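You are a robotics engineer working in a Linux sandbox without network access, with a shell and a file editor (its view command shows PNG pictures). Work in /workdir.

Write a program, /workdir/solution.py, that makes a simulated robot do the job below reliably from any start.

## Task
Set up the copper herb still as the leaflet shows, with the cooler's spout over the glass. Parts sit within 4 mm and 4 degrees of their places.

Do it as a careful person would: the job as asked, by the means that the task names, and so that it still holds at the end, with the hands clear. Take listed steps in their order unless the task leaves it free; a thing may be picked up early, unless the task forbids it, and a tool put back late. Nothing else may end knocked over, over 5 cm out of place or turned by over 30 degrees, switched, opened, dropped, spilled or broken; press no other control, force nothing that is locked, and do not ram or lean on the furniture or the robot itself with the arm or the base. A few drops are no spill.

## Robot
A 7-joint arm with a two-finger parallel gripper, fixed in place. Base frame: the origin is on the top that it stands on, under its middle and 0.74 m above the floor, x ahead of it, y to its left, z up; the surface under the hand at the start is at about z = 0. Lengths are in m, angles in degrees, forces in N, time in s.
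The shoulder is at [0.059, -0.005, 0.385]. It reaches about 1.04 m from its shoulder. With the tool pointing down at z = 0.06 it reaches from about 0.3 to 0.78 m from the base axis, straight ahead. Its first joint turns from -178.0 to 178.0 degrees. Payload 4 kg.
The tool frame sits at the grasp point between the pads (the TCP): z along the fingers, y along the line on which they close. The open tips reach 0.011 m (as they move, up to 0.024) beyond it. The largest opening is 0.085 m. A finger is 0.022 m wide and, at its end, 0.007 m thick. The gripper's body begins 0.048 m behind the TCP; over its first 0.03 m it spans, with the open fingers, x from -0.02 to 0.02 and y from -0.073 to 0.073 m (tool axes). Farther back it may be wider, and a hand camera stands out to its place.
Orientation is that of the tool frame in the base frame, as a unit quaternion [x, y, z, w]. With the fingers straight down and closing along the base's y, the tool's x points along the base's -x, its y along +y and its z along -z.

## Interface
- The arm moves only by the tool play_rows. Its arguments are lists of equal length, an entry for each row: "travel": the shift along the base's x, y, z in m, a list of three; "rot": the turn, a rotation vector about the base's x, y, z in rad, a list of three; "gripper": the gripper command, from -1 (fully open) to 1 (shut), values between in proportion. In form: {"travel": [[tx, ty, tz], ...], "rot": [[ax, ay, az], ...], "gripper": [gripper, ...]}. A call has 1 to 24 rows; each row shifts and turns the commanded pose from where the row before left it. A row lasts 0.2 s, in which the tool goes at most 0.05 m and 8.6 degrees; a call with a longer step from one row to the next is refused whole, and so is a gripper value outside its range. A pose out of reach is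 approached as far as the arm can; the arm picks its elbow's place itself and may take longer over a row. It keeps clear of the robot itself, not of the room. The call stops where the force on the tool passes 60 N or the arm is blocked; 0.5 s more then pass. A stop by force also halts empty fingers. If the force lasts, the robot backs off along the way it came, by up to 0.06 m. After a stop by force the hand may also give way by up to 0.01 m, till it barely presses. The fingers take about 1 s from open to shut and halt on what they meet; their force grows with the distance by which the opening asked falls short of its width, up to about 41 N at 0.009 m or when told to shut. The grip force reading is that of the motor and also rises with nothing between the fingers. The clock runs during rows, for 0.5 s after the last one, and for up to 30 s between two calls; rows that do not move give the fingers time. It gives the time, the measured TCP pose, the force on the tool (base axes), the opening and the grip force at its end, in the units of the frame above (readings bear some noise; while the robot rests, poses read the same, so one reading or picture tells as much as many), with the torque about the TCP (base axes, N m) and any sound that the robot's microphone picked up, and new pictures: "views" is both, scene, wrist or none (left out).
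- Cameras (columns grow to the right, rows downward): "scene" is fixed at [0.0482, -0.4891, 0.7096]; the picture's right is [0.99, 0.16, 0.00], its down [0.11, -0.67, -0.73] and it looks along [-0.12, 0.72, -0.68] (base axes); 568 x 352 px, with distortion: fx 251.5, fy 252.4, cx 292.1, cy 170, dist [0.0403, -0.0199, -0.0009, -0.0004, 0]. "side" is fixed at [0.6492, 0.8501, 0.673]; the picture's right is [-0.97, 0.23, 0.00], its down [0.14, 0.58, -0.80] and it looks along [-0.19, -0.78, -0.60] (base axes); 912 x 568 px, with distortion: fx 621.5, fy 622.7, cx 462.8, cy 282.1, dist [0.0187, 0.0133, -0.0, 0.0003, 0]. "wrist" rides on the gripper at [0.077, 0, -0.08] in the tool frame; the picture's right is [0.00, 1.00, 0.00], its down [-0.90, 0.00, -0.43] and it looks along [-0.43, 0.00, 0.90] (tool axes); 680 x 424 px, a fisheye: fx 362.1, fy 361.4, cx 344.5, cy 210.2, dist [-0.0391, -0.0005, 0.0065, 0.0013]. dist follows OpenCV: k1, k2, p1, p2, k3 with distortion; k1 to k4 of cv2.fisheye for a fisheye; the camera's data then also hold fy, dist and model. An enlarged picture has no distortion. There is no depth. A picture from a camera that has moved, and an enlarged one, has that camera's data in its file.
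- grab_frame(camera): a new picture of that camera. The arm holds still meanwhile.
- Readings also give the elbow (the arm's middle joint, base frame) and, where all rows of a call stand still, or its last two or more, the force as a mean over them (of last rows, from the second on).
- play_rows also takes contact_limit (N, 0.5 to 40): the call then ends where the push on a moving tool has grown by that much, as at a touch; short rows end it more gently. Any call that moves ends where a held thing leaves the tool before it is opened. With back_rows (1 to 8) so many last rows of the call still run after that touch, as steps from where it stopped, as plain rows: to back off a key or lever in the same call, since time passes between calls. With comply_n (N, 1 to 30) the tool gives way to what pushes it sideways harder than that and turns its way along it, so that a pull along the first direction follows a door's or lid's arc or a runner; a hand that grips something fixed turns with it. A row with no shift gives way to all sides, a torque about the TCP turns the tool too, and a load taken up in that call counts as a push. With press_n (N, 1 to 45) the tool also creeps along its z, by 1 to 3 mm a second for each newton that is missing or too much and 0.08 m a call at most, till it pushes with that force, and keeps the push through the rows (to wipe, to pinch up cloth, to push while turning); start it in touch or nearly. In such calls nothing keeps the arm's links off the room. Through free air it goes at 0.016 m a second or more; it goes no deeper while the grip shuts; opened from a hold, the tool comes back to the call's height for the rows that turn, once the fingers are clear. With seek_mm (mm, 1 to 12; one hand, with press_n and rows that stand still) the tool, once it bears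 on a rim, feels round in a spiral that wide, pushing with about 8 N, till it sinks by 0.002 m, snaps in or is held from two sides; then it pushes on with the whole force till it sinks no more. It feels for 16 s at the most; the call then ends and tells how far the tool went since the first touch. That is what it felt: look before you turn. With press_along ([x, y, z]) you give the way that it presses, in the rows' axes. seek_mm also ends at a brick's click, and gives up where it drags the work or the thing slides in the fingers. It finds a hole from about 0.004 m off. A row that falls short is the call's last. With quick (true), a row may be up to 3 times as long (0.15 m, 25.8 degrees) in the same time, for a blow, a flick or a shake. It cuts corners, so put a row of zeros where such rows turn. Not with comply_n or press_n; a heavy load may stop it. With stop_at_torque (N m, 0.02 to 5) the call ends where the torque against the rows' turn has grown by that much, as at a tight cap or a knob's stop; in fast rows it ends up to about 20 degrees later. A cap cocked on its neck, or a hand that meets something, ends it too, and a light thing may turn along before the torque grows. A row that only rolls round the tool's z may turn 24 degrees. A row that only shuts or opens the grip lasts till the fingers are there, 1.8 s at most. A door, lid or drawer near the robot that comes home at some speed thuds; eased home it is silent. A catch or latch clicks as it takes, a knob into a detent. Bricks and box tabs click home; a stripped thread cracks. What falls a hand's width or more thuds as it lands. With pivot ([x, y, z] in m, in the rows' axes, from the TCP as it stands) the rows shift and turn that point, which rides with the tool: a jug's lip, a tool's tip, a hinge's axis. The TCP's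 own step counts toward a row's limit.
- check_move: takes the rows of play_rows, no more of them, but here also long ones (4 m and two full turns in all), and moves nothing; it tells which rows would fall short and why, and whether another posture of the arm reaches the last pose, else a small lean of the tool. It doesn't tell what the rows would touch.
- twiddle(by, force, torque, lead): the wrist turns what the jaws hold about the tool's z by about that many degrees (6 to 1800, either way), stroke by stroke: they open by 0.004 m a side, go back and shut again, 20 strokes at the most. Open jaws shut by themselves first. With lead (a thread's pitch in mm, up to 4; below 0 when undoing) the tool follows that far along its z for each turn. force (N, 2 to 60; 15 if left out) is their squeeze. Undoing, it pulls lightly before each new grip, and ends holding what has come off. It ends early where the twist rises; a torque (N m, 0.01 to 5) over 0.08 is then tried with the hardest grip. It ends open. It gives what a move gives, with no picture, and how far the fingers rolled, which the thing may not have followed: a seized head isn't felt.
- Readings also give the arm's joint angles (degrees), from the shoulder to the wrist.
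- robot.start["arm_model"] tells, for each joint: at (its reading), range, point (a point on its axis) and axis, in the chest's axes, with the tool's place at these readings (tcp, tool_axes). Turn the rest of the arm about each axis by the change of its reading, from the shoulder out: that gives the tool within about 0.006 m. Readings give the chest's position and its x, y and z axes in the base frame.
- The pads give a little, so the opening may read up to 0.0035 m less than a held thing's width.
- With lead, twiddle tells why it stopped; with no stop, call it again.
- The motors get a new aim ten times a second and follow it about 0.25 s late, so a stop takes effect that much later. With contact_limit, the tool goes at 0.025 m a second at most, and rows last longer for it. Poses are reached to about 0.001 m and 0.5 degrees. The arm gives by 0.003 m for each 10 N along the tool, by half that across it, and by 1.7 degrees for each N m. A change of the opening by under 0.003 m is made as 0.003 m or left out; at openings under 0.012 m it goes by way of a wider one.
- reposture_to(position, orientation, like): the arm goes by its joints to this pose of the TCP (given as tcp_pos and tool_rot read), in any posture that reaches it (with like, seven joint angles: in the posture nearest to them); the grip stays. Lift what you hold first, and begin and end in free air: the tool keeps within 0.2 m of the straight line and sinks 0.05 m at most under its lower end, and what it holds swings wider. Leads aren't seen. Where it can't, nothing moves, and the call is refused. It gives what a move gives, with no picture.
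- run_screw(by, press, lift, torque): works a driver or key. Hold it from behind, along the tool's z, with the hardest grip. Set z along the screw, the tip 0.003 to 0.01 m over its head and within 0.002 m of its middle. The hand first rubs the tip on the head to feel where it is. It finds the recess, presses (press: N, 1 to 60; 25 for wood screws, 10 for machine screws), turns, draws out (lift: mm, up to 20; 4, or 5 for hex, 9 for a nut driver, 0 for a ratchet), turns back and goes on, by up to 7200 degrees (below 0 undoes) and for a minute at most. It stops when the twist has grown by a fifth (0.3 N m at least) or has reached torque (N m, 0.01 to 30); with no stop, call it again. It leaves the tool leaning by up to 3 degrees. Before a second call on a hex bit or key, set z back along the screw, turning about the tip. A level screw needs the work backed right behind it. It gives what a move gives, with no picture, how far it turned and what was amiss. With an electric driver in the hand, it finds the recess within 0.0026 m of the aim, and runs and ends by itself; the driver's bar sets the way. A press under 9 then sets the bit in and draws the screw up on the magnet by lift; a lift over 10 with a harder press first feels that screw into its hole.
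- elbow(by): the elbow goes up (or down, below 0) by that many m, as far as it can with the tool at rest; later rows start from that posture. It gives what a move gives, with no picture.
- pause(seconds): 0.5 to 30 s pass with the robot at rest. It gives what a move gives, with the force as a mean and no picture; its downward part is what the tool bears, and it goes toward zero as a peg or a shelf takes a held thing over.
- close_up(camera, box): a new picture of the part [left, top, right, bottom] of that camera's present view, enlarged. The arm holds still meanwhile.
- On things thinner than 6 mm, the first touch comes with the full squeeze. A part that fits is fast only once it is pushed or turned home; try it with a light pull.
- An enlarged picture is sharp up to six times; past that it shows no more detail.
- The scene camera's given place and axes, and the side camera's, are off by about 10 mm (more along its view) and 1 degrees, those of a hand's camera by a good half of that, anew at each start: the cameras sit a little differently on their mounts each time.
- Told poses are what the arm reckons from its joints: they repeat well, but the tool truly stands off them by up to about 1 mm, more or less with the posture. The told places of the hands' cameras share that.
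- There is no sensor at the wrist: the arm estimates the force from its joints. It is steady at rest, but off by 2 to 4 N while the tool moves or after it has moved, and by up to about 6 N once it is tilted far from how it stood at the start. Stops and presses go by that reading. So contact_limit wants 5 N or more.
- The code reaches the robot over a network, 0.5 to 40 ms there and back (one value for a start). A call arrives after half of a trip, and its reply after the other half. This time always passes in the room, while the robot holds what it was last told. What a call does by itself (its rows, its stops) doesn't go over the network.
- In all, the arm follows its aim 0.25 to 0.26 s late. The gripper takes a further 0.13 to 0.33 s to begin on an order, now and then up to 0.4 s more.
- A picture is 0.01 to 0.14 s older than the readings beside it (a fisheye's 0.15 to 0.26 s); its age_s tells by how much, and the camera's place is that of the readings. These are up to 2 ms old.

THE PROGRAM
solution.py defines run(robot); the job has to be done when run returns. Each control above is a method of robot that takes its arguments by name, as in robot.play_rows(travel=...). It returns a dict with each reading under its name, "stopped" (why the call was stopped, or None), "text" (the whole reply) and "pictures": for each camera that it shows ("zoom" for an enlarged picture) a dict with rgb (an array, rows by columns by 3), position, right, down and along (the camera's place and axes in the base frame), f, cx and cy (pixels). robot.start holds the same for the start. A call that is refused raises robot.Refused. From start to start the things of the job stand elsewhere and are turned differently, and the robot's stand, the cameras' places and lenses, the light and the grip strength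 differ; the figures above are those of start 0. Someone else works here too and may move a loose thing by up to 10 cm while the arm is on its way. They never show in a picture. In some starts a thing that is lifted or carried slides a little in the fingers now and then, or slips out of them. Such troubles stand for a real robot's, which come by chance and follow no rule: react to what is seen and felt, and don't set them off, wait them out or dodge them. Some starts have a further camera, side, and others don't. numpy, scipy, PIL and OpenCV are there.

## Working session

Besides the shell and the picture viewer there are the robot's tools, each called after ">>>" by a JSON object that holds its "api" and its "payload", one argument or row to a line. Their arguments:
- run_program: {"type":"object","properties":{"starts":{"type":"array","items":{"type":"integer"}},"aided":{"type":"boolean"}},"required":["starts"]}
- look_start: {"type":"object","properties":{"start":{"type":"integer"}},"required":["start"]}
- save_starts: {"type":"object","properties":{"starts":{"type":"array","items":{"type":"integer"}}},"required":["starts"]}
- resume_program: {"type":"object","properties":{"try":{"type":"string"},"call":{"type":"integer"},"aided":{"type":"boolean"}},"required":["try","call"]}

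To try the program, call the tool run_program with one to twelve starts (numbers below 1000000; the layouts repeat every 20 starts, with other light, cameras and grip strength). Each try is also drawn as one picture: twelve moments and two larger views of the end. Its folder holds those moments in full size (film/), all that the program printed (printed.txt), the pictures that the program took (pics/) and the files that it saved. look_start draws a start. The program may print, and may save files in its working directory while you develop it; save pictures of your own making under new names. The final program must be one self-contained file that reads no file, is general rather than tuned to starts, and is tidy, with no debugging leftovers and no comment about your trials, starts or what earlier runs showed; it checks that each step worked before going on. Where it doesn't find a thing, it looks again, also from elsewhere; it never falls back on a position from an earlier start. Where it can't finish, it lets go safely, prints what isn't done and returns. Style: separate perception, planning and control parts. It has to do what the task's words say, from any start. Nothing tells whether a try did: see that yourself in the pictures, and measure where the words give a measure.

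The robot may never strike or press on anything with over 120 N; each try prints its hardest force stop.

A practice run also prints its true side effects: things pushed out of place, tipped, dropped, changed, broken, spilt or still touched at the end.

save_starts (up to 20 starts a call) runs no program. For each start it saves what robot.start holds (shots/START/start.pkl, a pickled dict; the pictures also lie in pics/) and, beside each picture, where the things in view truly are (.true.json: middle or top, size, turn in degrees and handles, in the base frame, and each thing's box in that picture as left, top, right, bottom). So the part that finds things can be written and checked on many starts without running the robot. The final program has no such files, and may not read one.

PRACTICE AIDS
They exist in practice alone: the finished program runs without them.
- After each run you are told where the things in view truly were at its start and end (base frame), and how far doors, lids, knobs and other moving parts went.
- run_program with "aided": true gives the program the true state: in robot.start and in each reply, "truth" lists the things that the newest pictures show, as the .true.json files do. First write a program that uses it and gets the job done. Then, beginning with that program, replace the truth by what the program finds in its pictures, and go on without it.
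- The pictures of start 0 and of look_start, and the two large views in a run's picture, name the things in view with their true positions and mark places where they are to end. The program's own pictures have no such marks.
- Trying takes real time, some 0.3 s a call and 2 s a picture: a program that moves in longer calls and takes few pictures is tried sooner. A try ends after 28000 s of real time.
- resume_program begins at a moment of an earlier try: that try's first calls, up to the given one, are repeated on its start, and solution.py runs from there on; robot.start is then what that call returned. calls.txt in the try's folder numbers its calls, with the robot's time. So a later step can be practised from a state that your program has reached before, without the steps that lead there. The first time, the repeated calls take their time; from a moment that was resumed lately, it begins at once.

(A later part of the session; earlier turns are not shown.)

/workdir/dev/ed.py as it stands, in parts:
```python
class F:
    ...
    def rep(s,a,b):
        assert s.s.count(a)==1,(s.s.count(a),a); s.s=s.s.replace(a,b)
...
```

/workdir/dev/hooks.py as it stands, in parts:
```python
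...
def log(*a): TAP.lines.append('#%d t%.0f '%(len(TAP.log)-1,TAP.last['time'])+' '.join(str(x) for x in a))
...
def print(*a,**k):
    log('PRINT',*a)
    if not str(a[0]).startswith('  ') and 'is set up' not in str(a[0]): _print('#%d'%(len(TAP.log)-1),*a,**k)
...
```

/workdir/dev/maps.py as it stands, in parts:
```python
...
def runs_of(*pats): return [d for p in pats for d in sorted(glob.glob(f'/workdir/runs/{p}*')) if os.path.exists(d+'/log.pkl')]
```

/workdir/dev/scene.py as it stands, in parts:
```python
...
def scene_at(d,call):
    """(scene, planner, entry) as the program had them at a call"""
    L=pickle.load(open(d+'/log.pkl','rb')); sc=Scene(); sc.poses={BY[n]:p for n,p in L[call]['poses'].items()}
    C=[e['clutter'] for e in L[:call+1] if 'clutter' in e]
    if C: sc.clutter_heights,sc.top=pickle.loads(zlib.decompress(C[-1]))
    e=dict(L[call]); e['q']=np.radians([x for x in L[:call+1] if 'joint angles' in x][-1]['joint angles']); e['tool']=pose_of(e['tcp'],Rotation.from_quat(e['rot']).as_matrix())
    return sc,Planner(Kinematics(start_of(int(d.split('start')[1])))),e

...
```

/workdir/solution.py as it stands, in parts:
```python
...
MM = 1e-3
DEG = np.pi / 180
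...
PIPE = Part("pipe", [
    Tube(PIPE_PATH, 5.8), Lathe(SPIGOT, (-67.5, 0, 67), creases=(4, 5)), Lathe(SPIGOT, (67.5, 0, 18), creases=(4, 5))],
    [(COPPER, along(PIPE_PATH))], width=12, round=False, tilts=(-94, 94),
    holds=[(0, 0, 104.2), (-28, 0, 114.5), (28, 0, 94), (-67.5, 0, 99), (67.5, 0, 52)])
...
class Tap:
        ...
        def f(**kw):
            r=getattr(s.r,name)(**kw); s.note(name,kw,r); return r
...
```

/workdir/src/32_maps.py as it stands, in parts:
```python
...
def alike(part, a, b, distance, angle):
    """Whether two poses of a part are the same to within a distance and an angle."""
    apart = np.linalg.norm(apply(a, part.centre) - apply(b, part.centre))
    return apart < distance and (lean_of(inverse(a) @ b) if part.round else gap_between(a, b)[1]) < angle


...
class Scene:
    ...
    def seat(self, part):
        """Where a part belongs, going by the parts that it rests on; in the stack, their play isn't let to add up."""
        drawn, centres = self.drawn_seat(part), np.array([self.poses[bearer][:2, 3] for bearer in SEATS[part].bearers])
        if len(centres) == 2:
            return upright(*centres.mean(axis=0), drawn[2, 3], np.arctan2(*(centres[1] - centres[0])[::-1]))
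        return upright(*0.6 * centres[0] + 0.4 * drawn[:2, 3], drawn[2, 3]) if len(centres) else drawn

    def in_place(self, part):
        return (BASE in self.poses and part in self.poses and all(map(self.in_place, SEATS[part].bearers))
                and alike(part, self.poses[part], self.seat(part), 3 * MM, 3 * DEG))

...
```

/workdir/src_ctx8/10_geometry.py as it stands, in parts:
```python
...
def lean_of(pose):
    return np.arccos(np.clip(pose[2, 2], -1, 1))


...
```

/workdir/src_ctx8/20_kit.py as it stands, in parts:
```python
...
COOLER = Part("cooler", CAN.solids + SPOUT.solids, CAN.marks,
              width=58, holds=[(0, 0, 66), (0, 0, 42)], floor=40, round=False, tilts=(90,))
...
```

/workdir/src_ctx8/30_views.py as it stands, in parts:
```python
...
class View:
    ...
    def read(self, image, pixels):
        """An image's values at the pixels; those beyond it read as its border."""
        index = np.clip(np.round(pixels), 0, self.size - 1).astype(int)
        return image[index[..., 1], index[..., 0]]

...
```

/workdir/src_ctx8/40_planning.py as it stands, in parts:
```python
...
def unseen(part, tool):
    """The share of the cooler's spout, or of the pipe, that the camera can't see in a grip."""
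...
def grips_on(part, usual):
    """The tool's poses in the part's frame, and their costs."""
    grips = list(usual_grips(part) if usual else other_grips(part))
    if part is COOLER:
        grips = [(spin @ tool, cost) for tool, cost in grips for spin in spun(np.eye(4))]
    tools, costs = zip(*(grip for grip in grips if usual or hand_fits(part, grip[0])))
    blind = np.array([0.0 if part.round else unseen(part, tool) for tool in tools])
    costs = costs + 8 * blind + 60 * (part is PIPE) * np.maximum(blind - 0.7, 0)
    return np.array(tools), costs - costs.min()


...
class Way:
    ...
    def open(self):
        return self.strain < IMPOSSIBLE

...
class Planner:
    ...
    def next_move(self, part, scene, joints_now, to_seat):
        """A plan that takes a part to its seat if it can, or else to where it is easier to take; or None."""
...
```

```bash
cd /workdir && cat src/30_views.py src/31_fitting.py src/50_arm.py; sed -n 294,340p src/40_planning.py
```

```text
# ======================================================================================
# Perception: pictures and their colours
# ======================================================================================

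def ramp(x, low, high):
    return np.clip((x - low) / (high - low), 0, 1)


def disc(radius):
    return cv2.getStructuringElement(cv2.MORPH_ELLIPSE, (2 * radius + 1,) * 2)


def widely_blurred(image):
    small = cv2.resize(image, None, fx=1 / 8, fy=1 / 8, interpolation=cv2.INTER_AREA)
    return cv2.resize(cv2.GaussianBlur(small, (0, 0), 6), image.shape[::-1])


def hues_of(rgb):
    """Redness, goldenness and lightness, mixed so that shade changes the first two little."""
    r, g, b = cv2.split(np.log(cv2.GaussianBlur(rgb.astype(np.float32), (0, 0), 0.8) + 10))
    light = (r + g + b) / 3
    return np.dstack([r - g - 0.35 * (g - b), g - b + 0.3 * (light - 5), light])


def roughness_of(light):
    return cv2.GaussianBlur(np.abs(light - cv2.GaussianBlur(light, (0, 0), 2.5)), (0, 0), 3)


@functools.lru_cache(maxsize=500)
def coarse_surface(solid):
    return solid.surface(10 * MM)


class Camera:
    """The hand camera: how it truly sits in the tool frame, and the hues in which it shows wood."""
    PITCH = np.arcsin(0.43)
    NOMINAL = pose_of((0.0768, 0, -0.08), np.column_stack([
        EY, (-np.cos(PITCH), 0, -np.sin(PITCH)), (-np.sin(PITCH), 0, np.cos(PITCH))]))
    TOLERANCE = np.array([6 * MM] * 3 + [0.6 * DEG] * 3)

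    def __init__(self, table_picture):
        self.pose = self.NOMINAL
        hues = hues_of(table_picture)
        smooth = hues[(roughness_of(hues[..., 2]) < 0.03) & (np.abs(hues[..., 0]) < 0.12) & (hues[..., 2] > 4.2)]
        gold = np.percentile(smooth[:, 1], 90)
        for _ in range(5):
            self.wood = np.median(smooth[np.abs(smooth[:, 1] - gold) < 0.06], axis=0)
            gold = self.wood[1]

    def adjust(self, step):
        self.pose = self.pose @ pose_of(step[:3], turn(step[3:]))


class View:
    """A picture of the hand camera, fisheye or enlarged, with the hand as it stood."""

    def __init__(self, picture, camera, tcp, opening):
        self.rgb, self.camera, self.opening = picture["rgb"], camera, opening
        axes = Rotation.from_matrix(np.column_stack([picture[name] for name in ("right", "down", "along")]))
        self.tool = pose_of(tcp, axes.as_matrix() @ Camera.NOMINAL[:3, :3].T)
        self.focal = np.array([picture["f"], picture.get("fy", picture["f"])])
        self.middle = np.array([picture["cx"], picture["cy"]])
        self.bend = np.array(picture["dist"]) if picture.get("model") == "fisheye" else None
        self.size = np.array(self.rgb.shape[1::-1])
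        self.masks = {}

    @property
    def pose(self):
        return self.tool @ self.camera.pose

    @property
    def eye(self):
        return self.pose[:3, 3]

    def project(self, points, pose=None):
        p = apply(inverse(self.pose if pose is None else pose), points)
        if self.bend is None:
            scale = 1 / np.maximum(p[..., 2], 1e-3)
        else:
            radius = np.maximum(np.hypot(p[..., 0], p[..., 1]), 1e-9)
            angle = np.minimum(np.arctan2(radius, p[..., 2]), 1.3)
            scale = angle * np.polyval(np.r_[self.bend[::-1], 1], angle ** 2) / radius
        return p[..., :2] * scale[..., None] * self.focal + self.middle

    def silhouette(self, bodies):
        """Where the bodies, a list of (solids, pose), stand in the picture, as the heights of their solids' tops."""
        clouds = [apply(pose, coarse_surface(solid)) for solids, pose in bodies for solid in solids]
        tops = np.zeros(self.rgb.shape[:2], np.float32)
        for points in sorted(clouds, key=lambda points: points[:, 2].max()):
            hull = cv2.convexHull(np.round(self.project(points)).astype(np.int32))
            cv2.fillConvexPoly(tops, hull, max(points[:, 2].max(), 1 * MM))
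        return tops

    def beside(self, bodies):
        """Where the picture shows the world and none of the bodies."""
        return self.open_mask * (cv2.dilate(self.silhouette(bodies), disc(2)) == 0)

    @property
    def open_mask(self):
        """Where the picture shows the world and not the hand or the lens's rim."""
        key = np.round(self.camera.pose / (2 * MM))[:3, 3].tobytes()
        if key not in self.masks:
            hand = finger_solids(self.opening) + linkage_solids(self.opening)
            mask = np.uint8(self.silhouette([(hand, self.tool)]) == 0)
            if self.bend is not None:
                mask &= cv2.circle(np.zeros_like(mask), self.middle.astype(int), int(self.focal[0]), 1, -1)
            self.masks = {key: cv2.erode(mask, disc(4), borderValue=0)}
        return self.masks[key]

    def read(self, image, pixels):
        """An image's values at the pixels; those beyond it read as its border."""
        index = np.clip(np.round(pixels), 0, self.size - 1).astype(int)
        return image[index[..., 1], index[..., 0]]

    def shows(self, points):
        return self.read(self.open_mask, self.project(points)) > 0

    def tones(self):
        """The colours on a scale on which edges in shadow count like edges in the light."""
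        return cv2.GaussianBlur(np.log(self.rgb.astype(np.float32) + 30), (0, 0), 0.7)

    @property
    def hues(self):
        return hues_of(self.rgb) - self.camera.wood

    def materials(self):
        """How much each pixel looks like copper, brass, green and iron."""
        red, gold, light = cv2.split(self.hues)
        yellow = gold - 0.3 * light
        copper = ramp(red + 0.06 * np.minimum(light, 0), 0.09, 0.2)
        green = ramp(-red - 0.35 * np.maximum(yellow, 0) + 0.25 * np.minimum(yellow, 0), 0.0, 0.09)
        green *= ramp(-red, 0.04, 0.1) * ramp(red, -0.72, -0.58)
        brass = ramp(gold, 0.15, 0.35) * (1 - copper) * (1 - green)
        iron = ramp(-gold, 0.27, 0.4) * ramp(-light, 0.0, 0.35) * (1 - copper)
        return np.dstack([copper, brass, green, iron])

    def bare(self):
        """Where the picture shows the bare table."""
        red, gold, light = cv2.split(self.hues)
        wood = (red > -0.08) & (red < 0.08 + 0.05 * ramp(-light, 0, 0.5)) & (np.abs(gold - 0.025) < 0.125)
        wood &= (light > -1.2) & (roughness_of(light) < 0.035)
        return cv2.morphologyEx(wood.astype(np.uint8), cv2.MORPH_OPEN, disc(3))

    def pallor(self, wood):
        """How much less golden each pixel is than the wood round it, as it is behind a clear thing."""
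        gold, weight = cv2.GaussianBlur(self.hues[..., 1], (0, 0), 1.5), wood
        for _ in range(3):
            usual = widely_blurred(gold * weight) / (widely_blurred(weight) + 1e-6)
            weight = wood * (gold > usual - 0.025)
        return np.float32(np.clip(usual - gold, -0.03, 0.08))


# ======================================================================================
# Perception: laying a body's outline on the edges in the pictures
# ======================================================================================

class Outline:
    """The visible outline of a body in a view, and the picture's edges to either side of it."""
    STEP = 0.5

    def __init__(self, view, part, pose, reach, others=()):
        self.view, self.material, solids = view, part.marks[0][0], part.solids
        eye = apply(inverse(pose), view.eye)
        spacing = max(2 * MM, 3 * np.linalg.norm(eye) / view.focal[0])
        pieces = [piece for solid in solids for piece in solid.outline(eye, spacing)]
        points, tangents, normals = (np.vstack(column) @ pose[:3, :3].T for column in zip(*pieces))
        points += pose[:3, 3]
        keep = view.shows(points)
        keep[keep] = ~hidden((points + 0.6 * MM * normals)[keep], view.eye, [(solids, pose), *others])
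        self.points = points[keep]
        self.pixels = view.project(self.points)
        slope = np.stack([view.project(self.points + 1e-5 * axis) - self.pixels for axis in np.eye(3)], -1) / 1e-5
        self.along = unit(np.einsum("nij,nj->ni", slope, tangents[keep]))
        self.across = self.along[:, ::-1] * (1, -1)
        self.across[np.einsum("ni,nij,nj->n", self.across, slope, normals[keep]) < 0] *= -1
        self.gain = np.einsum("ni,nij->nj", self.across, slope)
        self.scale = np.linalg.norm(self.gain, axis=1)
        if len(self.points):
            self.scan(reach)

    def across_edges(self, image, slide=0.0):
        at = (self.pixels + slide * self.along)[:, None] + self.offsets[:, None] * self.across[:, None]
        return cv2.remap(image, at.astype(np.float32), None, cv2.INTER_CUBIC, borderMode=cv2.BORDER_REPLICATE)

    def scan(self, reach):
        half = int(np.ceil((reach * self.scale.max() + 3) / self.STEP))
        self.offsets = np.arange(-half, half + 1) * self.STEP
        colour = np.mean([self.across_edges(self.view.tones, slide) for slide in (-2.4, -1.2, 0, 1.2, 2.4)], axis=0)
        self.contrast = np.linalg.norm(ndimage.gaussian_filter1d(colour, 1.2, axis=1, order=1), axis=2) / self.STEP
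        ridge = np.maximum(self.contrast - 0.8 * ndimage.uniform_filter1d(self.contrast, 17, axis=1), 0)
        self.strength = ridge / (ridge + 0.025)

    def fading(self):
        """How much the part's material gives out at each offset, going outward."""
        spread = 2 * MM * np.median(self.scale) / self.STEP
        material = self.across_edges(self.view.materials)[..., self.material]
        return -2.5 * spread * ndimage.gaussian_filter1d(material, spread, axis=1, order=1, mode="nearest")

    def rates(self, twists, pivot):
        """Pixels by which each point crosses its edge for each twist (shift, turn about the pivot)."""
        return np.hstack([self.gain, np.cross(self.points - pivot, self.gain)]) @ twists.T

    def camera_rates(self):
        return self.rates(-Camera.TOLERANCE[:, None] * np.kron(np.eye(2), self.view.pose[:3, :3].T), self.view.eye)

    def votes(self, shifts, slack):
        """Summed edge strength for each column of pixel shifts, allowing some slack (m)."""
        width = 2 * int(slack * np.median(self.scale) / self.STEP) + 1
        blurred = ndimage.uniform_filter1d(ndimage.maximum_filter1d(self.strength, width, axis=1), width, axis=1)
        index = np.clip(np.round((shifts - self.offsets[0]) / self.STEP), 0, len(self.offsets) - 1)
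        return np.take_along_axis(blurred + 0.3 * self.fading, index.astype(int), axis=1).sum(axis=0)

    def nearest_edges(self, expected, slack):
        """For each point the offset and the merit of the likeliest edge near the expected offset."""
        left, mid, right = self.contrast[:, :-2], self.contrast[:, 1:-1], self.contrast[:, 2:]
        spread = np.maximum(slack * self.scale, 0.8)[:, None]
        closeness = np.exp(-0.5 * ((self.offsets[1:-1] - expected[:, None]) / spread) ** 2)
        merit = ((mid >= left) & (mid > right)) * self.strength[:, 1:-1] * closeness
        rows, best = np.arange(len(merit)), merit.argmax(axis=1)
        a, b, c = left[rows, best], mid[rows, best], right[rows, best]
        offset = self.offsets[best + 1] + self.STEP * np.clip(0.5 * (c - a) / np.maximum(2 * b - a - c, 1e-9), -1, 1)
        return offset, merit[rows, best]

    def support(self, expected, slack):
        """How much better each point finds an edge at the expected offset than beside it."""
        spread = np.maximum(slack * self.scale, 0.8)
        beside = [self.nearest_edges(expected + steps * spread, slack)[1] for steps in (-5, -3, 3, 5)]
        return self.nearest_edges(expected, slack)[1] - np.median(beside, axis=0)


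def outlines_of(views, part, pose, reach, others=()):
    outlines = [Outline(view, part, pose, reach, others) for view in views]
    return [outline for outline in outlines if len(outline.points) > 12]


def best_guess(outlines, rates, spread):
    """The step, in standard deviations, that gathers most votes; spread (m) is how far one moves the body."""
    random, count = np.random.default_rng(0), sum(len(outline.points) for outline in outlines)
    freedoms = rates[0].shape[1]
    steps = random.uniform(-2.5, 2.5, (1500, freedoms)) if freedoms <= 3 else random.normal(0, 1.2, (1500, freedoms))
    for width in np.geomspace(0.35, 0.06, 4) if freedoms <= 3 else np.geomspace(0.6, 0.06, 10):
        slack = max(0.6 * width * spread, 0.3 * MM)
        votes = sum(outline.votes(rate @ steps.T, slack) for outline, rate in zip(outlines, rates)) / count
        leaders = steps[np.argsort(0.002 * np.sum(steps ** 2, axis=1) - votes)[:25]]
        steps = np.clip(np.repeat(leaders, 24, axis=0) + random.normal(0, width, (600, freedoms)), -3, 3)
    return leaders[0]


def solve_edges(outlines, rates, slack, step, expected):
    """Improves a step, in standard deviations from the expected one; all edges may lie a little in or out."""
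    scale = np.concatenate([outline.scale for outline in outlines])
    matrix, noise = np.column_stack([np.vstack(rates), 0.2 * MM * scale]), np.hypot(0.7, 0.4 * MM * scale)
    trust = min(1, 60 * len(outlines) / len(scale)) / noise ** 2
    for shrink in (1.6, 1.3, 1.0, 1.0, 1.0):
        found = [outline.nearest_edges(rate @ step, slack * shrink) for outline, rate in zip(outlines, rates)]
        offset, merit = (np.concatenate(column) for column in zip(*found))
        weighted = matrix * (merit * trust)[:, None]
        step = np.linalg.solve(weighted.T @ matrix + np.eye(len(step) + 1), weighted.T @ offset + np.r_[expected, 0])[:-1]
    return step


def freedom(shift, spin=(0, 0, 0), axes=np.eye(3)):
    """Twists of one standard deviation each, from shifts (mm) and turns (degrees) along the axes."""
    sizes = np.r_[np.multiply(shift, MM), np.multiply(spin, DEG)]
    return (sizes[:, None] * np.kron(np.eye(2), axes.T))[sizes > 0]


def sliding(shift, spin=3.0):
    """The freedom of a thing on a level surface."""
    return freedom((shift, shift, 0), (0, 0, spin))


def tumbling(shift, spin):
    return freedom([shift] * 3, [spin] * 3)


def twisted(pose, twist, pivot):
    return shifted(turned(pose, twist[3:], pivot), twist[:3])


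@dataclass(eq=False)
class Sighting:
    """A fitted pose, how well edges and colours bear it out (0 to 1), and on how many points."""
    pose: np.ndarray
    edges: float = 0.0
    colour: float = 0.0
    points: int = 0

    @property
    def weight(self):
        return self.edges * self.points

    @property
    def sure(self):
        return self.points > 50 and self.edges > (0.15 if self.colour > 0.1 else 0.35)


def colour_match(views, part, pose, others=()):
    """How far the part's marks show its main material."""
    material, marks = part.marks[0]
    marks, values = apply(pose, marks), []
    for view in views:
        seen = marks[view.shows(marks)]
        values += list(view.read(view.materials, view.project(seen[~hidden(seen, view.eye, others)]))[:, material])
    return float(np.mean(values)) if values else 0.0


def fit(views, part, pose, twists, others=(), pivot=None):
    """The pose near a given one, within the freedom of the twists, that suits the pictures best."""
    pivot = apply(pose, part.centre) if pivot is None else pivot
    arms = apply(pose, part.skin[::7]) - pivot
    spread = np.linalg.norm(twists[:, None, :3] + np.cross(twists[:, None, 3:], arms), axis=2).mean(axis=1).max()
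    total = np.zeros(len(twists))
    for reach, slack in ((3.5 * spread, 1.0 * MM), (3 * MM, 0.7 * MM), (3.5 * MM, 0.5 * MM)):
        outlines = outlines_of(views, part, twisted(pose, total @ twists, pivot), reach, others)
        if not outlines:
            return Sighting(pose)
        rates = [outline.rates(twists, pivot + total @ twists[:, :3]) for outline in outlines]
        step = 0 * total if total.any() else best_guess(outlines, rates, spread)
        step = solve_edges(outlines, rates, slack, step, -total)
        total = total + step
    pose = twisted(pose, total @ twists, pivot)
    support = np.concatenate([outline.support(rate @ step, slack) for outline, rate in zip(outlines, rates)])
    return Sighting(pose, support.mean(), colour_match(views, part, pose, others), len(support))


def borne_out(views, part, seen, others):
    """Whether a sighting is sure; that of the cooler also needs its spout to show wherever it is in sight."""
    if part is not COOLER:
        return seen.sure
    spout = fit(views, SPOUT, seen.pose, tumbling(0.2, 0.3), [(CAN.solids, seen.pose), *others])
    DEBUG and log('   hand spout e%.2f c%.2f n%d' % (spout.edges, spout.colour, spout.points))  # DEV
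    return seen.sure and (spout.points < 25 or spout.edges > (0.2 if spout.colour > 0.1 else 0.35))


def calibrate(views, camera, base):
    """Adjusts the camera's seat till all views see the base at one place, which is returned."""
    twists = sliding(8, 1.5)
    for reach in np.array([30, 30, 8, 5, 3, 2]) * MM:
        outlines = [outline for outline in outlines_of(views, BASE, base, reach) if len(outline.points) > 120]
        if not outlines:
            break
        pivot, step = apply(base, BASE.centre), np.zeros(9)
        own = [outline.rates(twists, pivot) for outline in outlines]
        rates = [np.hstack([outline.camera_rates(), rate]) for outline, rate in zip(outlines, own)]
        if reach > 10 * MM:
            seen = np.concatenate([rate @ best_guess([outline], [rate], 8 * MM) for outline, rate in zip(outlines, own)])
            matrix, scale = np.vstack(rates), np.concatenate([outline.scale for outline in outlines]) * MM
            step = least_squares(lambda x: np.r_[(matrix @ x - seen) / scale, 2 * x], step, loss="soft_l1").x
        else:
            step = solve_edges(outlines, rates, reach / 4, step, step)
        camera.adjust(step[:6] * Camera.TOLERANCE)
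        base = twisted(base, step[6:] @ twists, pivot)
    return base


# ======================================================================================
# Control: the arm
# ======================================================================================

class Trouble(Exception):
    """Something didn't go as planned."""


class Arm:
    """The robot's motions and pictures, with its latest readings."""

    def __init__(self, robot):
        self.robot, self.kinematics, self.asked = robot, Kinematics(robot.start), WIDEST
        self.read(robot.start)
        picture = robot.start["pictures"]["wrist"]
        self.camera = Camera(picture["rgb"])
        self.first_view = self.view_of(picture)

    def read(self, reply):
        self.pose = pose_of(reply["tcp_pos"], Rotation.from_quat(reply["tool_rot"]).as_matrix())
        self.joints, self.width = np.radians(reply["joint angles"]), reply["grip_width"]
        self.force, self.stopped = np.array(reply["wrist_force"]), reply["stopped"]
        self.reply = reply

    def follow(self, poses, **options):
        """Runs through the poses, one to a row; False if the robot stopped on the way."""
        while len(poses):
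            poses = self.kinematics.paced(self.pose, self.joints, poses)
            chain, poses = [self.pose, *poses[:24]], poses[24:]
            travel = [(b[:3, 3] - a[:3, 3]).tolist() for a, b in zip(chain, chain[1:])]
            rot = [rotvec_of(b[:3, :3] @ a[:3, :3].T).tolist() for a, b in zip(chain, chain[1:])]
            self.read(self.robot.play_rows(travel=travel, rot=rot, gripper=[self.command] * len(rot), **options))
            if self.stopped or gap_between(self.pose, chain[-1])[0] > 0.01:
                return False
        return True

    def move(self, poses, **options):
        """Like follow, but the hand has to get to the last pose."""
        if not self.follow(poses, **options):
            raise Trouble(f"the hand didn't get through ({self.stopped or 'out of reach'})")

    @property
    def command(self):
        return 1 - 2 * self.asked / WIDEST

    def jaws(self, width):
        self.asked = float(np.clip(width, 0, WIDEST))
        self.read(self.robot.play_rows(travel=[[0.0] * 3], rot=[[0.0] * 3], gripper=[self.command]))

    def reposture(self, pose, joints):
        try:
            self.read(self.robot.reposture_to(position=pose[:3, 3].tolist(), like=np.degrees(joints).tolist(),
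                                              orientation=Rotation.from_matrix(pose[:3, :3]).as_quat().tolist()))
        except self.robot.Refused:
            log('REFUSED', __import__('sys').exc_info()[1])  # DEV
            return False
        return not self.stopped

    def settle(self, seconds=0.5):
        """Lets the arm come to rest, since a picture is older than the readings beside it."""
        self.read(self.robot.pause(seconds=seconds))

    def view_of(self, picture):
        return View(picture, self.camera, self.pose[:3, 3], self.width)

    def picture(self):
        self.settle()
        return self.view_of(self.robot.grab_frame(camera="wrist")["pictures"]["wrist"])

    def close_up(self, points):
        """An enlarged picture that takes in the points."""
        self.settle()
        size = self.first_view.size
        pixels = np.clip(self.first_view.project(points, self.pose @ self.camera.pose), 0, size)
        middle, half = (pixels.min(axis=0) + pixels.max(axis=0)) / 2, max(np.ptp(pixels, axis=0).max() / 2 + 20, 57)
        box = np.r_[np.maximum(middle - half, 0), np.minimum(middle + half, size)]
        return self.view_of(self.robot.close_up(camera="wrist", box=[int(side) for side in box])["pictures"]["zoom"])


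def seat_goals(part, seat, handicap=0.0):
    poses = spun(seat) if part.round else seat[None]
    return Goals(poses, np.full(len(poses), float(handicap)), SEATS[part].depth * MM)


def table_goals(part, rotation, near, scene, relief, handicap=0.0):
    """Poses, tilted by a rotation, on roomy spots of the table that are in easy reach and near a point."""
    room = ndimage.distance_transform_edt((relief.layers[0] < 5 * MM) & (cv2.erode(scene.top, disc(10)) > 0)) * Grid.CELL
    reach, far = (np.linalg.norm((Grid.centres() - point)[..., :2], axis=2) for point in (SHOULDER, near))
    cost = 6 * far + 40 * np.maximum(0.12 - room, 0) + 15 * np.maximum(np.abs(reach - 0.47) - 0.06, 0)
    cost += IMPOSSIBLE * (room < part.radius + 10 * MM)
    attitudes, poses, costs = laid(part, rotation, 20), [], []
    for _ in range(4):
        spot = Grid.centres().reshape(-1, 3)[cost.argmin()]
        poses += [shifted(attitude, spot) for attitude in attitudes]
        costs += [cost.min()] * len(attitudes)
        cost += IMPOSSIBLE * (np.linalg.norm(Grid.centres() - spot, axis=2) < 0.12)
    return Goals(np.array(poses), np.array(costs) + handicap, 0.0)


def upright_goals(part, scene, relief, to_seat):
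    """Yields the ways of standing that bring a part nearer to its seat: that itself, or a spot on the table."""
    here = scene.poses[part]
    fallen = has_fallen(here)
    if to_seat:
        yield seat_goals(part, scene.seat(part), 10 * (fallen and part is not PIPE))
    if part is not PIPE:
        yield table_goals(part, np.eye(3), here[:3, 3], scene, relief, 30 * (not fallen))
    elif not alike(PIPE, here, scene.poses[REST], 10 * MM, 10 * DEG):
        yield seat_goals(PIPE, scene.poses[REST], 30 * to_seat)


def way_out(part, here, others, relief):
    """The shift that brings a part out from under the other bodies; zero if it is free, None if it is caught."""
    points = apply(here, part.skin[::3])
    shifts = [distance * heading(bearing * DEG) + lift * EZ for distance in (0.025, 0.05, 0.08, 0.12)
              for lift in (15 * MM, 5 * MM) for bearing in range(0, 360, 30)]
    shifts.sort(key=lambda shift: np.hypot(*shift[:2]) + relief.layers[15][Grid.cells(points + shift)].mean())
    touching = embedded(points, others).sum()
    for shift in [np.zeros(3), *shifts]:
        corners = [0 * EZ, shift * EZ, shift, shift + TALLEST * EZ]
        path = np.vstack([line_points(a, b, 4 * MM) for a, b in zip(corners, corners[1:])])
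        if embedded(points + path[:, None], others).sum(axis=1).max() <= touching + 3:
            return shift
    return np.zeros(3) if lean_of(here) < 10 * DEG else None
```

```bash
cd /workdir && grep -n -i 'cooler\|spout' runs/030_start32/log.txt | cut -c1-170 | head -40; cat dev/final.py; python dev/final.py 030 | cut -c1-200
```

```text
8:#35 t55 PRINT       cooler 4 [(0.13, 0.2, 0.95, 0), (0.04, 0.1, 0.0, 0), (0.01, 0.04, 0.0, 0), (0.01, 0.09, 0.0, 0)]
9:#35 t55 cand cooler e0.21 c0.96 n874 lean 0.0 err [1.  2.7 0. ] yaw -0.5 tilt 0
10:#44 t79 found cooler e0.41 c0.96 n731 lean 0.0 err [-0.2  0.4  0. ] yaw -0.3 tilt 0
99:#264 t528 plan cooler cost 10.7 depth 16 lean 0>0 tool 24>24 
100:#271 t546 hover cooler e0.52 c1.00 n281 lean 0.0 err [-0.1 -0.2 -0.2] yaw -0.1 tilt 0
101:#271 t546    hand spout e0.62 c1.00 n36
102:#274 t552 open cooler e0.52 c0.76 n348 lean 0.0 err [-0.1 -0.3 -0.1] yaw -0.7 tilt 0
103:#274 t552    hand spout e0.00 c0.00 n0
104:#277 t555 shut cooler e0.50 c0.79 n293 lean 0.0 err [-0.  -0.2  0. ] yaw -0.7 tilt 0
105:#277 t555    hand spout e0.00 c0.00 n0
107:#282 t565 above cooler e0.51 c0.79 n306 lean 3.9 err [-1.2 -0.4  0.1] yaw 3.8 tilt 4 change [ 1.1  0.9 -9.5] [-2.1  2.8  0.7]
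109:#285 t567 above cooler e0.51 c0.68 n305 lean 0.2 err [-1.3  0.5  0.3] yaw 3.0 tilt 0 change [ 0. -0.  0.] [-0. -0. -0.]
111:#289 t574 touch cooler [ 0.2 -0.1 -0.2] [-0.6  0.9 -0.9] True
112:#293 t581 done cooler e0.49 c0.93 n312 lean 0.0 err [ 0.2 -0.1  0.2] yaw 0.1 tilt 0
113:#293 t581    hand spout e0.67 c1.00 n38
114:#293 t581 PRINT Setback: the cooler sits off its place.
115:#310 t612 PRINT       cooler 101 [(0.28, 0.31, 0.95, 0), (0.27, 0.31, 0.96, 0), (0.25, 0.31, 0.95, 0), (0.24, 0.31, 0.96, 0), (0.18, 0.25, 0.85, 124)]
116:#310 t612 cand cooler e0.33 c0.96 n994 lean 0.0 err [ 1.9 -1.  -1.3] yaw -0.5 tilt 0
117:#322 t651 found cooler e0.43 c0.84 n1091 lean 0.0 err [ 0.1 -0.2  0.1] yaw 0.7 tilt 0
128:#362 t724 review cooler e0.46 c0.91 n835 lean 0.1 err [0.3 0.1 0.5] yaw -0.0 tilt 0 change [ 0.3 -0.3  0.3] [ 0.1  0.  -0.7]
129:#362 t724    hand spout e0.64 c1.00 n60
"""true end errors against the base"""
exec(open('/workdir/dev/maps.py').read())
R={}
for d in runs_of(*sys.argv[1:]):
    L=pickle.load(open(d+'/log.pkl','rb')); T={}
    for e in L:
        for t in e.get('truth') or []:
            if t['name'] in NAMES: T[NAMES[t['name']]]=t
    if BASE not in T: continue
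    B=true_pose(T[BASE]); out=[]
    for p,s in SEATS.items():
        if p not in T: continue
        rel=inverse(B@upright(s.x*MM,0,s.z*MM))@true_pose(T[p]); err=np.linalg.norm(rel[:3,3])/MM; yaw=0 if p.round else yaw_of(rel)/DEG
        if err<6 and abs(yaw)<6: R.setdefault(p.name,[]).append((err,abs(yaw),T[p]['tilt']))
        if err>2.8 or abs(yaw)>2.5 or T[p]['tilt']>2.5: out.append('%s %.1fmm %.1fdeg tilt %s'%(p.name,err,yaw,T[p]['tilt']))
    if out: print(d[-11:],'; '.join(out))
for n,a in R.items(): a=np.array(a); print('%-14s'%n,len(a),'mm',np.percentile(a[:,0],[50,90,100]),'yaw',np.percentile(a[:,1],[50,90,100]),'tilt max',a[:,2].max())
030_start32 cooler 1.0mm -3.0deg tilt 0
spirit burner  12 mm [0.83 1.28 1.65] yaw [0. 0. 0.] tilt max 0.0
glass          12 mm [0.87 1.41 1.59] yaw [0. 0. 0.] tilt max 0.0
pot stand      12 mm [1.12 1.47 1.5 ] yaw [0. 0. 0.] tilt max 0.0
pot            12 mm [1.08 1.48 1.69] yaw [0. 0. 0.] tilt max 0.0
herb basket    12 mm [1.06 1.75 1.89] yaw [0. 0. 0.] tilt max 0.0
dome           12 mm [1.12 1.48 1.64] yaw [0. 0. 0.] tilt max 0.0
cooler         12 mm [1.   1.26 1.63] yaw [0. 1. 3.] tilt max 0.0
pipe           12 mm [1.26 1.49 1.75] yaw [0. 1. 1.] tilt max 0.0
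```

```bash
cd /workdir && cat dev/hooks.py | head -80; cat dev/t_replan.py; ls runs | tail -20
```

```text
import pickle, traceback, zlib
np.set_printoptions(precision=1,suppress=True,linewidth=200)
class Tap:
    """logs every call"""
    def __init__(s, robot): s.r=robot; s.start=robot.start; s.Refused=robot.Refused; s.log=[]; s.tag='start'; s.truth={}; s.last=robot.start; s.note('start',{},robot.start); s.lines=[]
    def note(s,name,kw,r):
        if 'tcp_pos' in r: s.last=r
        for t in r.get('truth') or []: s.truth[t['name']]=t
        e={k:v for k,v in r.items() if k not in('pictures','arm_model')}; e.update(call=len(s.log),name=name,tag=s.tag,tcp=s.last['tcp_pos'],rot=s.last['tool_rot'],w=s.last['grip_width'],
            pics={c:{k:v for k,v in p.items() if k!='rgb'} for c,p in (r.get('pictures') or {}).items()},cal=JOB.arm.camera.pose if JOB else None,poses={p.name:v for p,v in JOB.scene.poses.items()} if JOB else None,held=getattr(getattr(JOB,'handler',None),'held',None)); s.log.append(e)
        if JOB and JOB.scene.clutter_heights is not getattr(s,'ch',None): s.ch=JOB.scene.clutter_heights; e['clutter']=zlib.compress(pickle.dumps((s.ch,JOB.scene.top)))
    def __getattr__(s,name):
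        def f(**kw):
            r=getattr(s.r,name)(**kw); s.note(name,kw,r); return r
        return f
NAMES={'still base':BASE,'spirit burner':BURNER,'liqueur glass':GLASS,'iron pot stand':STAND,'copper still pot':POT,'herb basket':BASKET,'copper onion dome':DOME,'copper cooler':COOLER,'swan neck pipe':PIPE,'pipe rest':REST}
def true_pose(t):
    part=NAMES[t['name']]; p=upright(*t['centre'][:2],t['foot_top_z'][0]-part.skin[:,2].min(),t['yaw']*DEG)
    return p@upright({BASE:-.09,COOLER:-.0205}.get(part,0),0)
TAP=JOB=None
def note(t): TAP.tag=t
def tag(): return TAP.tag.split()[0]
def log(*a): TAP.lines.append('#%d t%.0f '%(len(TAP.log)-1,TAP.last['time'])+' '.join(str(x) for x in a))
def report(what,part,seen,change=None):
    t=[t for n,t in TAP.truth.items() if NAMES.get(n) is part]; s=''
    if t: T=true_pose(t[0]); s='err %s yaw %.1f tilt %s'%((apply(seen.pose,part.centre)-(apply(T,part.centre) if t[0]['tilt']<2 else t[0]['centre']))/MM,0 if part.round else wrap(yaw_of(seen.pose)-yaw_of(T))/DEG,t[0]['tilt'])
    if change is not None: s+=' change %s %s'%((apply(change,part.centre)-part.centre)/MM,rotvec_of(change[:3,:3])/DEG)
    log(what,part.name,'e%.2f c%.2f n%d lean %.1f'%(seen.edges,seen.colour,seen.points,lean_of(seen.pose)/DEG),s)
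_print=print
def print(*a,**k):
    log('PRINT',*a)
    if not str(a[0]).startswith('  ') and 'is set up' not in str(a[0]): _print('#%d'%(len(TAP.log)-1),*a,**k)
_init=Job.__init__
def _new(self,robot):
    global JOB
    _init(self,robot); JOB=self
Job.__init__=_new
_run=run
DEBUG=True
def run(robot):
    global TAP,JOB
    if 'wrist' not in (robot.start.get('pictures') or {}) or 'tcp_pos' not in robot.start:
        _print('resumed', list(robot.start)); robot.start.update(robot.pause(seconds=0.5)); robot.start['pictures']=robot.grab_frame(camera='wrist')['pictures']
    JOB=None; TAP=Tap(robot)
    try: _run(TAP)
    except Exception: _print(traceback.format_exc()[-1200:])
    finally: pickle.dump(TAP.log,open('log.pkl','wb')); open('log.txt','w').write('\n'.join(TAP.lines)+'\n')
"""replan every planned move of logged runs with the present planner: python dev/t_replan.py pats"""
exec(open('/workdir/dev/maps.py').read())
import re
for d in runs_of(*sys.argv[1:]):
    out=[]; t0=time.time()
    for l in open(d+'/log.txt'):
        m=re.match(r'#(\d+) t\d+ plan (.*) cost (\S+) depth (\d+)',l)
        if not m: continue
        sc,P,e=scene_at(d,int(m.group(1))+1); part=BY[m.group(2)]
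        if part not in sc.poses or BASE not in sc.poses: continue
        if not all(b in sc.poses for b in SEATS[part].bearers): continue
        p=P.next_move(part,sc,e['q'],True)
        out.append('%s %.0f>%s'%(part.name[:4],float(m.group(3)),'%.0f'%p.cost if p else 'NONE'))
    print(d[-11:],'%.0fs'%(time.time()-t0),' '.join(out),flush=True)
027_start89
028_start20
028_start21
028_start22
028_start23
028_start24
028_start29
029_start24
030_start26
030_start27
030_start28
030_start31
030_start32
030_start33
030_start35
030_start36
030_start37
030_start38
030_start39
030_start40
```

```bash
cd /workdir && echo "done cooler yaw errs (est - true):"; grep -h 'done cooler' runs/0{20,21,25,28,30}_*/log.txt | sed -E 's/.*yaw (\S+) tilt.*/\1/' | tr '\n' ' '; echo; echo "done pipe:"; grep -h 'done pipe' runs/0{20,21,25,28,30}_*/log.txt | sed -E 's/.*yaw (\S+) tilt.*/\1/' | tr '\n' ' '; echo; echo "spout n when shut:"; grep -h -A1 'shut cooler' runs/0{28,30}_*/log.txt | grep spout | sed -E 's/.* n//' | tr '\n' ' '; echo; cat dev/t_spout.py | head -20; cat dev/maps.py | head -30
```

```text
done cooler yaw errs (est - true):
0.1 -0.5 0.5 -0.4 -0.2 0.1 -0.0 -0.4 -0.3 0.2 -0.2 -0.2 0.0 0.4 -0.0 0.4 -0.3 0.1 0.5 -0.6 0.6 -0.2 -0.4 0.4 -0.1 -0.3 -4.7 17.6 20.7 0.3 -0.1 0.9 0.2 0.2 0.5 0.6 0.1 0.1 0.4 0.1 -0.1 0.1 0.3 -0.5 0.2 -0.1 -0.1 
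done pipe:
-0.2 0.8 -0.1 0.2 -0.2 -0.2 -0.1 -0.5 -0.4 0.2 0.7 -0.2 -0.1 -0.4 -0.5 0.5 0.4 -0.3 0.3 -0.2 0.5 0.1 0.1 -0.5 0.0 -0.3 0.1 -0.0 -0.0 0.1 -0.1 -0.1 -0.2 0.1 -0.1 -0.2 -0.0 -0.3 -0.1 0.2 -0.4 0.1 -0.1 -0.1 -0.3 -0.2 -0.0 -0.2 -0.1 0.1 -0.2 -0.3 0.0 -0.1 0.1 -0.2 -0.0 0.4 -0.1 -0.2 -0.4 -0.3 -0.1 0.3 -0.2 0.1 0.2 0.0 0.1 -0.2 0.5 0.0 0.5 0.4 0.1 0.2 0.4 0.4 0.4 0.6 -0.3 0.3 -0.1 -0.2 -0.2 0.1 0.6 -0.2 0.2 0.3 
spout n when shut:
48 47 46 46 0 46 38 42 48 41 48 46 
exec(open('/workdir/dev/maps.py').read())
SP=Part("spout",[Tube(SPOUT_PATH,2.8)],[(COPPER,along(SPOUT_PATH))],round=False)
R={}
for d in runs_of(*sys.argv[1:]):
    try: E,m=read_run(d)
    except Exception: continue
    L=pickle.load(open(d+'/log.pkl','rb'))
    for e in E:
        t=e['tag'].split()
        if e['cam']!='zoom' or not (t[0]=='review' or t[-1]=='cooler' and t[0] in('hover','open','shut','above','done')): continue
        P=L[min(e['call']+1,len(L)-1)]['poses']
        if 'cooler' not in P: continue
        m.pose=e['cal']; v=view_of(e); pose=P['cooler']; oth=[(BY[n].solids,p) for n,p in P.items() if n!='cooler']
        tr=e['T'].get('copper cooler'); bad=tr['tilt']<2 and abs(wrap(yaw_of(pose)-tr['yaw']*DEG))>6*DEG or np.linalg.norm(apply(pose,COOLER.centre)-tr['centre'])>6*MM
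        for yaw in (0,8,-15,60):
            p=pose@upright(0,0,0,yaw*DEG); s=fit([v],SP,p,tumbling(.2,.3),[(CAN.solids,p),*oth])
            R.setdefault((t[0],yaw if not bad else 'bad'),[]).append((s.edges,s.colour,s.points,d[-11:],e['call']))
            if bad: break
        e.pop('view')
for k in sorted(R,key=str):
"""helpers: the views that went into the clutter map of a run, and the true other things"""
exec(open('/workdir/dev/scene.py').read())
def survey_of(d):
    L=pickle.load(open(d+'/log.pkl','rb')); E,m=read_run(d)
    k=min(e['call'] for e in L if e['tag'].split()[0] in('hover','tight')); k0=max(e['call'] for e in L[:k] if e['tag'].split()[0] in('base','near','survey'))+1
    m.pose=L[k0]['cal']; V=[view_of(e) for e in E if e['cam']=='wrist' and e['call']<k0]
    bodies=[(BY[n],p) for n,p in L[k0]['poses'].items()]; later=[]
    for e in E:
        if e['cam']=='wrist' and e['tag'].startswith('tight'): later.append((e,[(BY[n],p) for n,p in e['poses'].items()]))
    T={}
    for x in L:
        for t in x.get('truth') or []:
            if t['name'] not in NAMES and t['name']!='lid': T.setdefault(t['name'],t)
    return V,bodies,later,T
def box(t,grow=0): return np.int32(Grid.cells(apply(upright(*t['centre'],t['yaw']*DEG),np.array([(1,1,0),(1,-1,0),(-1,-1,0),(-1,1,0)])*(np.array(t['size'])/2+grow)))[::-1]).T.copy()
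def draw(h,bodies,T,top=.3):
    im=cv2.applyColorMap((h/top*255).clip(0,255).astype(np.uint8),cv2.COLORMAP_JET); im[h<=0]=255; im[Grid.heights(bodies)>0]//=2
    for t in T.values(): cv2.polylines(im,[box(t)],True,(255,0,255))
    return im[::-1,::-1][20:290,70:390].copy()
def runs_of(*pats): return [d for p in pats for d in sorted(glob.glob(f'/workdir/runs/{p}*')) if os.path.exists(d+'/log.pkl')]
```

```bash
cd /workdir && PYTHONPATH=dev python - <<'EOF'
from ed import F
with F('src/32_maps.py') as f:
    f.rep("and alike(part, self.poses[part], self.seat(part), 3 * MM, 3 * DEG))","and alike(part, self.poses[part], self.seat(part), 3 * MM, 2 * DEG))")
with F('src/40_planning.py') as f:
    f.rep("costs = costs + 8 * blind + 60 * (part is PIPE) * np.maximum(blind - 0.7, 0)","costs = costs + 8 * blind + (60 if part is PIPE else 20) * np.maximum(blind - 0.7, 0)")
EOF
./mk.sh final && awk 'length>120 {print FILENAME": "FNR": "length}' solution.py; grep -n 'DEBUG\|log(\|note(\|report(' solution.py; cat dev/load.py | head; python -m pyflakes solution.py 2>&1 | head
```

```text
2195 solution.py
solution.py: 318: 139
solution.py: 326: 142
solution.py: 330: 143
solution.py: 332: 124
solution.py: 333: 126
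solution.py: 671: 122
solution.py: 759: 121
solution.py: 841: 126
solution.py: 956: 121
solution.py: 1071: 121
solution.py: 1426: 121
solution.py: 1659: 122
solution.py: 1680: 122
solution.py: 2078: 122
429:    r, g, b = cv2.split(np.log(cv2.GaussianBlur(rgb.astype(np.float32), (0, 0), 0.8) + 10))
530:        return cv2.GaussianBlur(np.log(self.rgb.astype(np.float32) + 30), (0, 0), 0.7)
import glob, pickle, sys, json, time, os
for f in sorted(glob.glob('/workdir/src/[1-5]*.py')): exec(compile(open(f).read(),f,'exec'))
sys.path.insert(0,'/workdir/dev'); from mont import montage
np.set_printoptions(precision=2,suppress=True,linewidth=200)
NAMES={'still base':BASE,'spirit burner':BURNER,'liqueur glass':GLASS,'iron pot stand':STAND,'copper still pot':POT,'herb basket':BASKET,'copper onion dome':DOME,'copper cooler':COOLER,'swan neck pipe':PIPE,'pipe rest':REST}
def true_pose(t):
    part=NAMES[t['name']]; p=upright(*t['centre'][:2],t['foot_top_z'][0]-part.skin[:,2].min(),t['yaw']*DEG)
    return p@upright({BASE:-.09,COOLER:-.0205}.get(part,0),0)
def layout(s):
    th={}
python3.13: No module named pyflakes
```

```bash
cd /workdir && cat > /tmp/t.py <<'EOF'
exec(open('/workdir/dev/maps.py').read())
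import re
for d in runs_of('030'):
    for l in open(d+'/log.txt'):
        m=re.match(r'#(\d+) t\d+ plan (cooler) cost (\S+) depth (\d+)',l)
        if not m: continue
        sc,P,e=scene_at(d,int(m.group(1))+1); part=COOLER
        p=P.next_move(part,sc,e['q'],True)
        print(d[-7:],m.group(3),'>%.1f'%p.cost,'blind %.2f'%unseen(part,p.grip),'tool %.0f>%.0f'%(180-lean_of(p.pick)/DEG,180-lean_of(p.goal@p.grip)/DEG),flush=True)
EOF
timeout 550 python /tmp/t.py
```

```text
start26 0.8 >0.8 blind 0.00 tool 12>12
start27 1.5 >1.6 blind 0.00 tool 12>12
start28 1.9 >4.1 blind 0.00 tool 0>0
start31 2.1 >2.1 blind 0.00 tool 24>24
start32 10.7 >14.5 blind 0.89 tool 24>24
start33 0.7 >0.7 blind 0.00 tool 0>0
start35 0.9 >0.9 blind 0.00 tool 12>12
start36 1.1 >1.1 blind 0.00 tool 12>12
start37 2.7 >2.7 blind 0.00 tool 12>12
start38 2.2 >2.1 blind 0.00 tool 0>0
start39 2.1 >2.1 blind 0.00 tool 24>24
start40 1.5 >1.5 blind 0.00 tool 24>24
```

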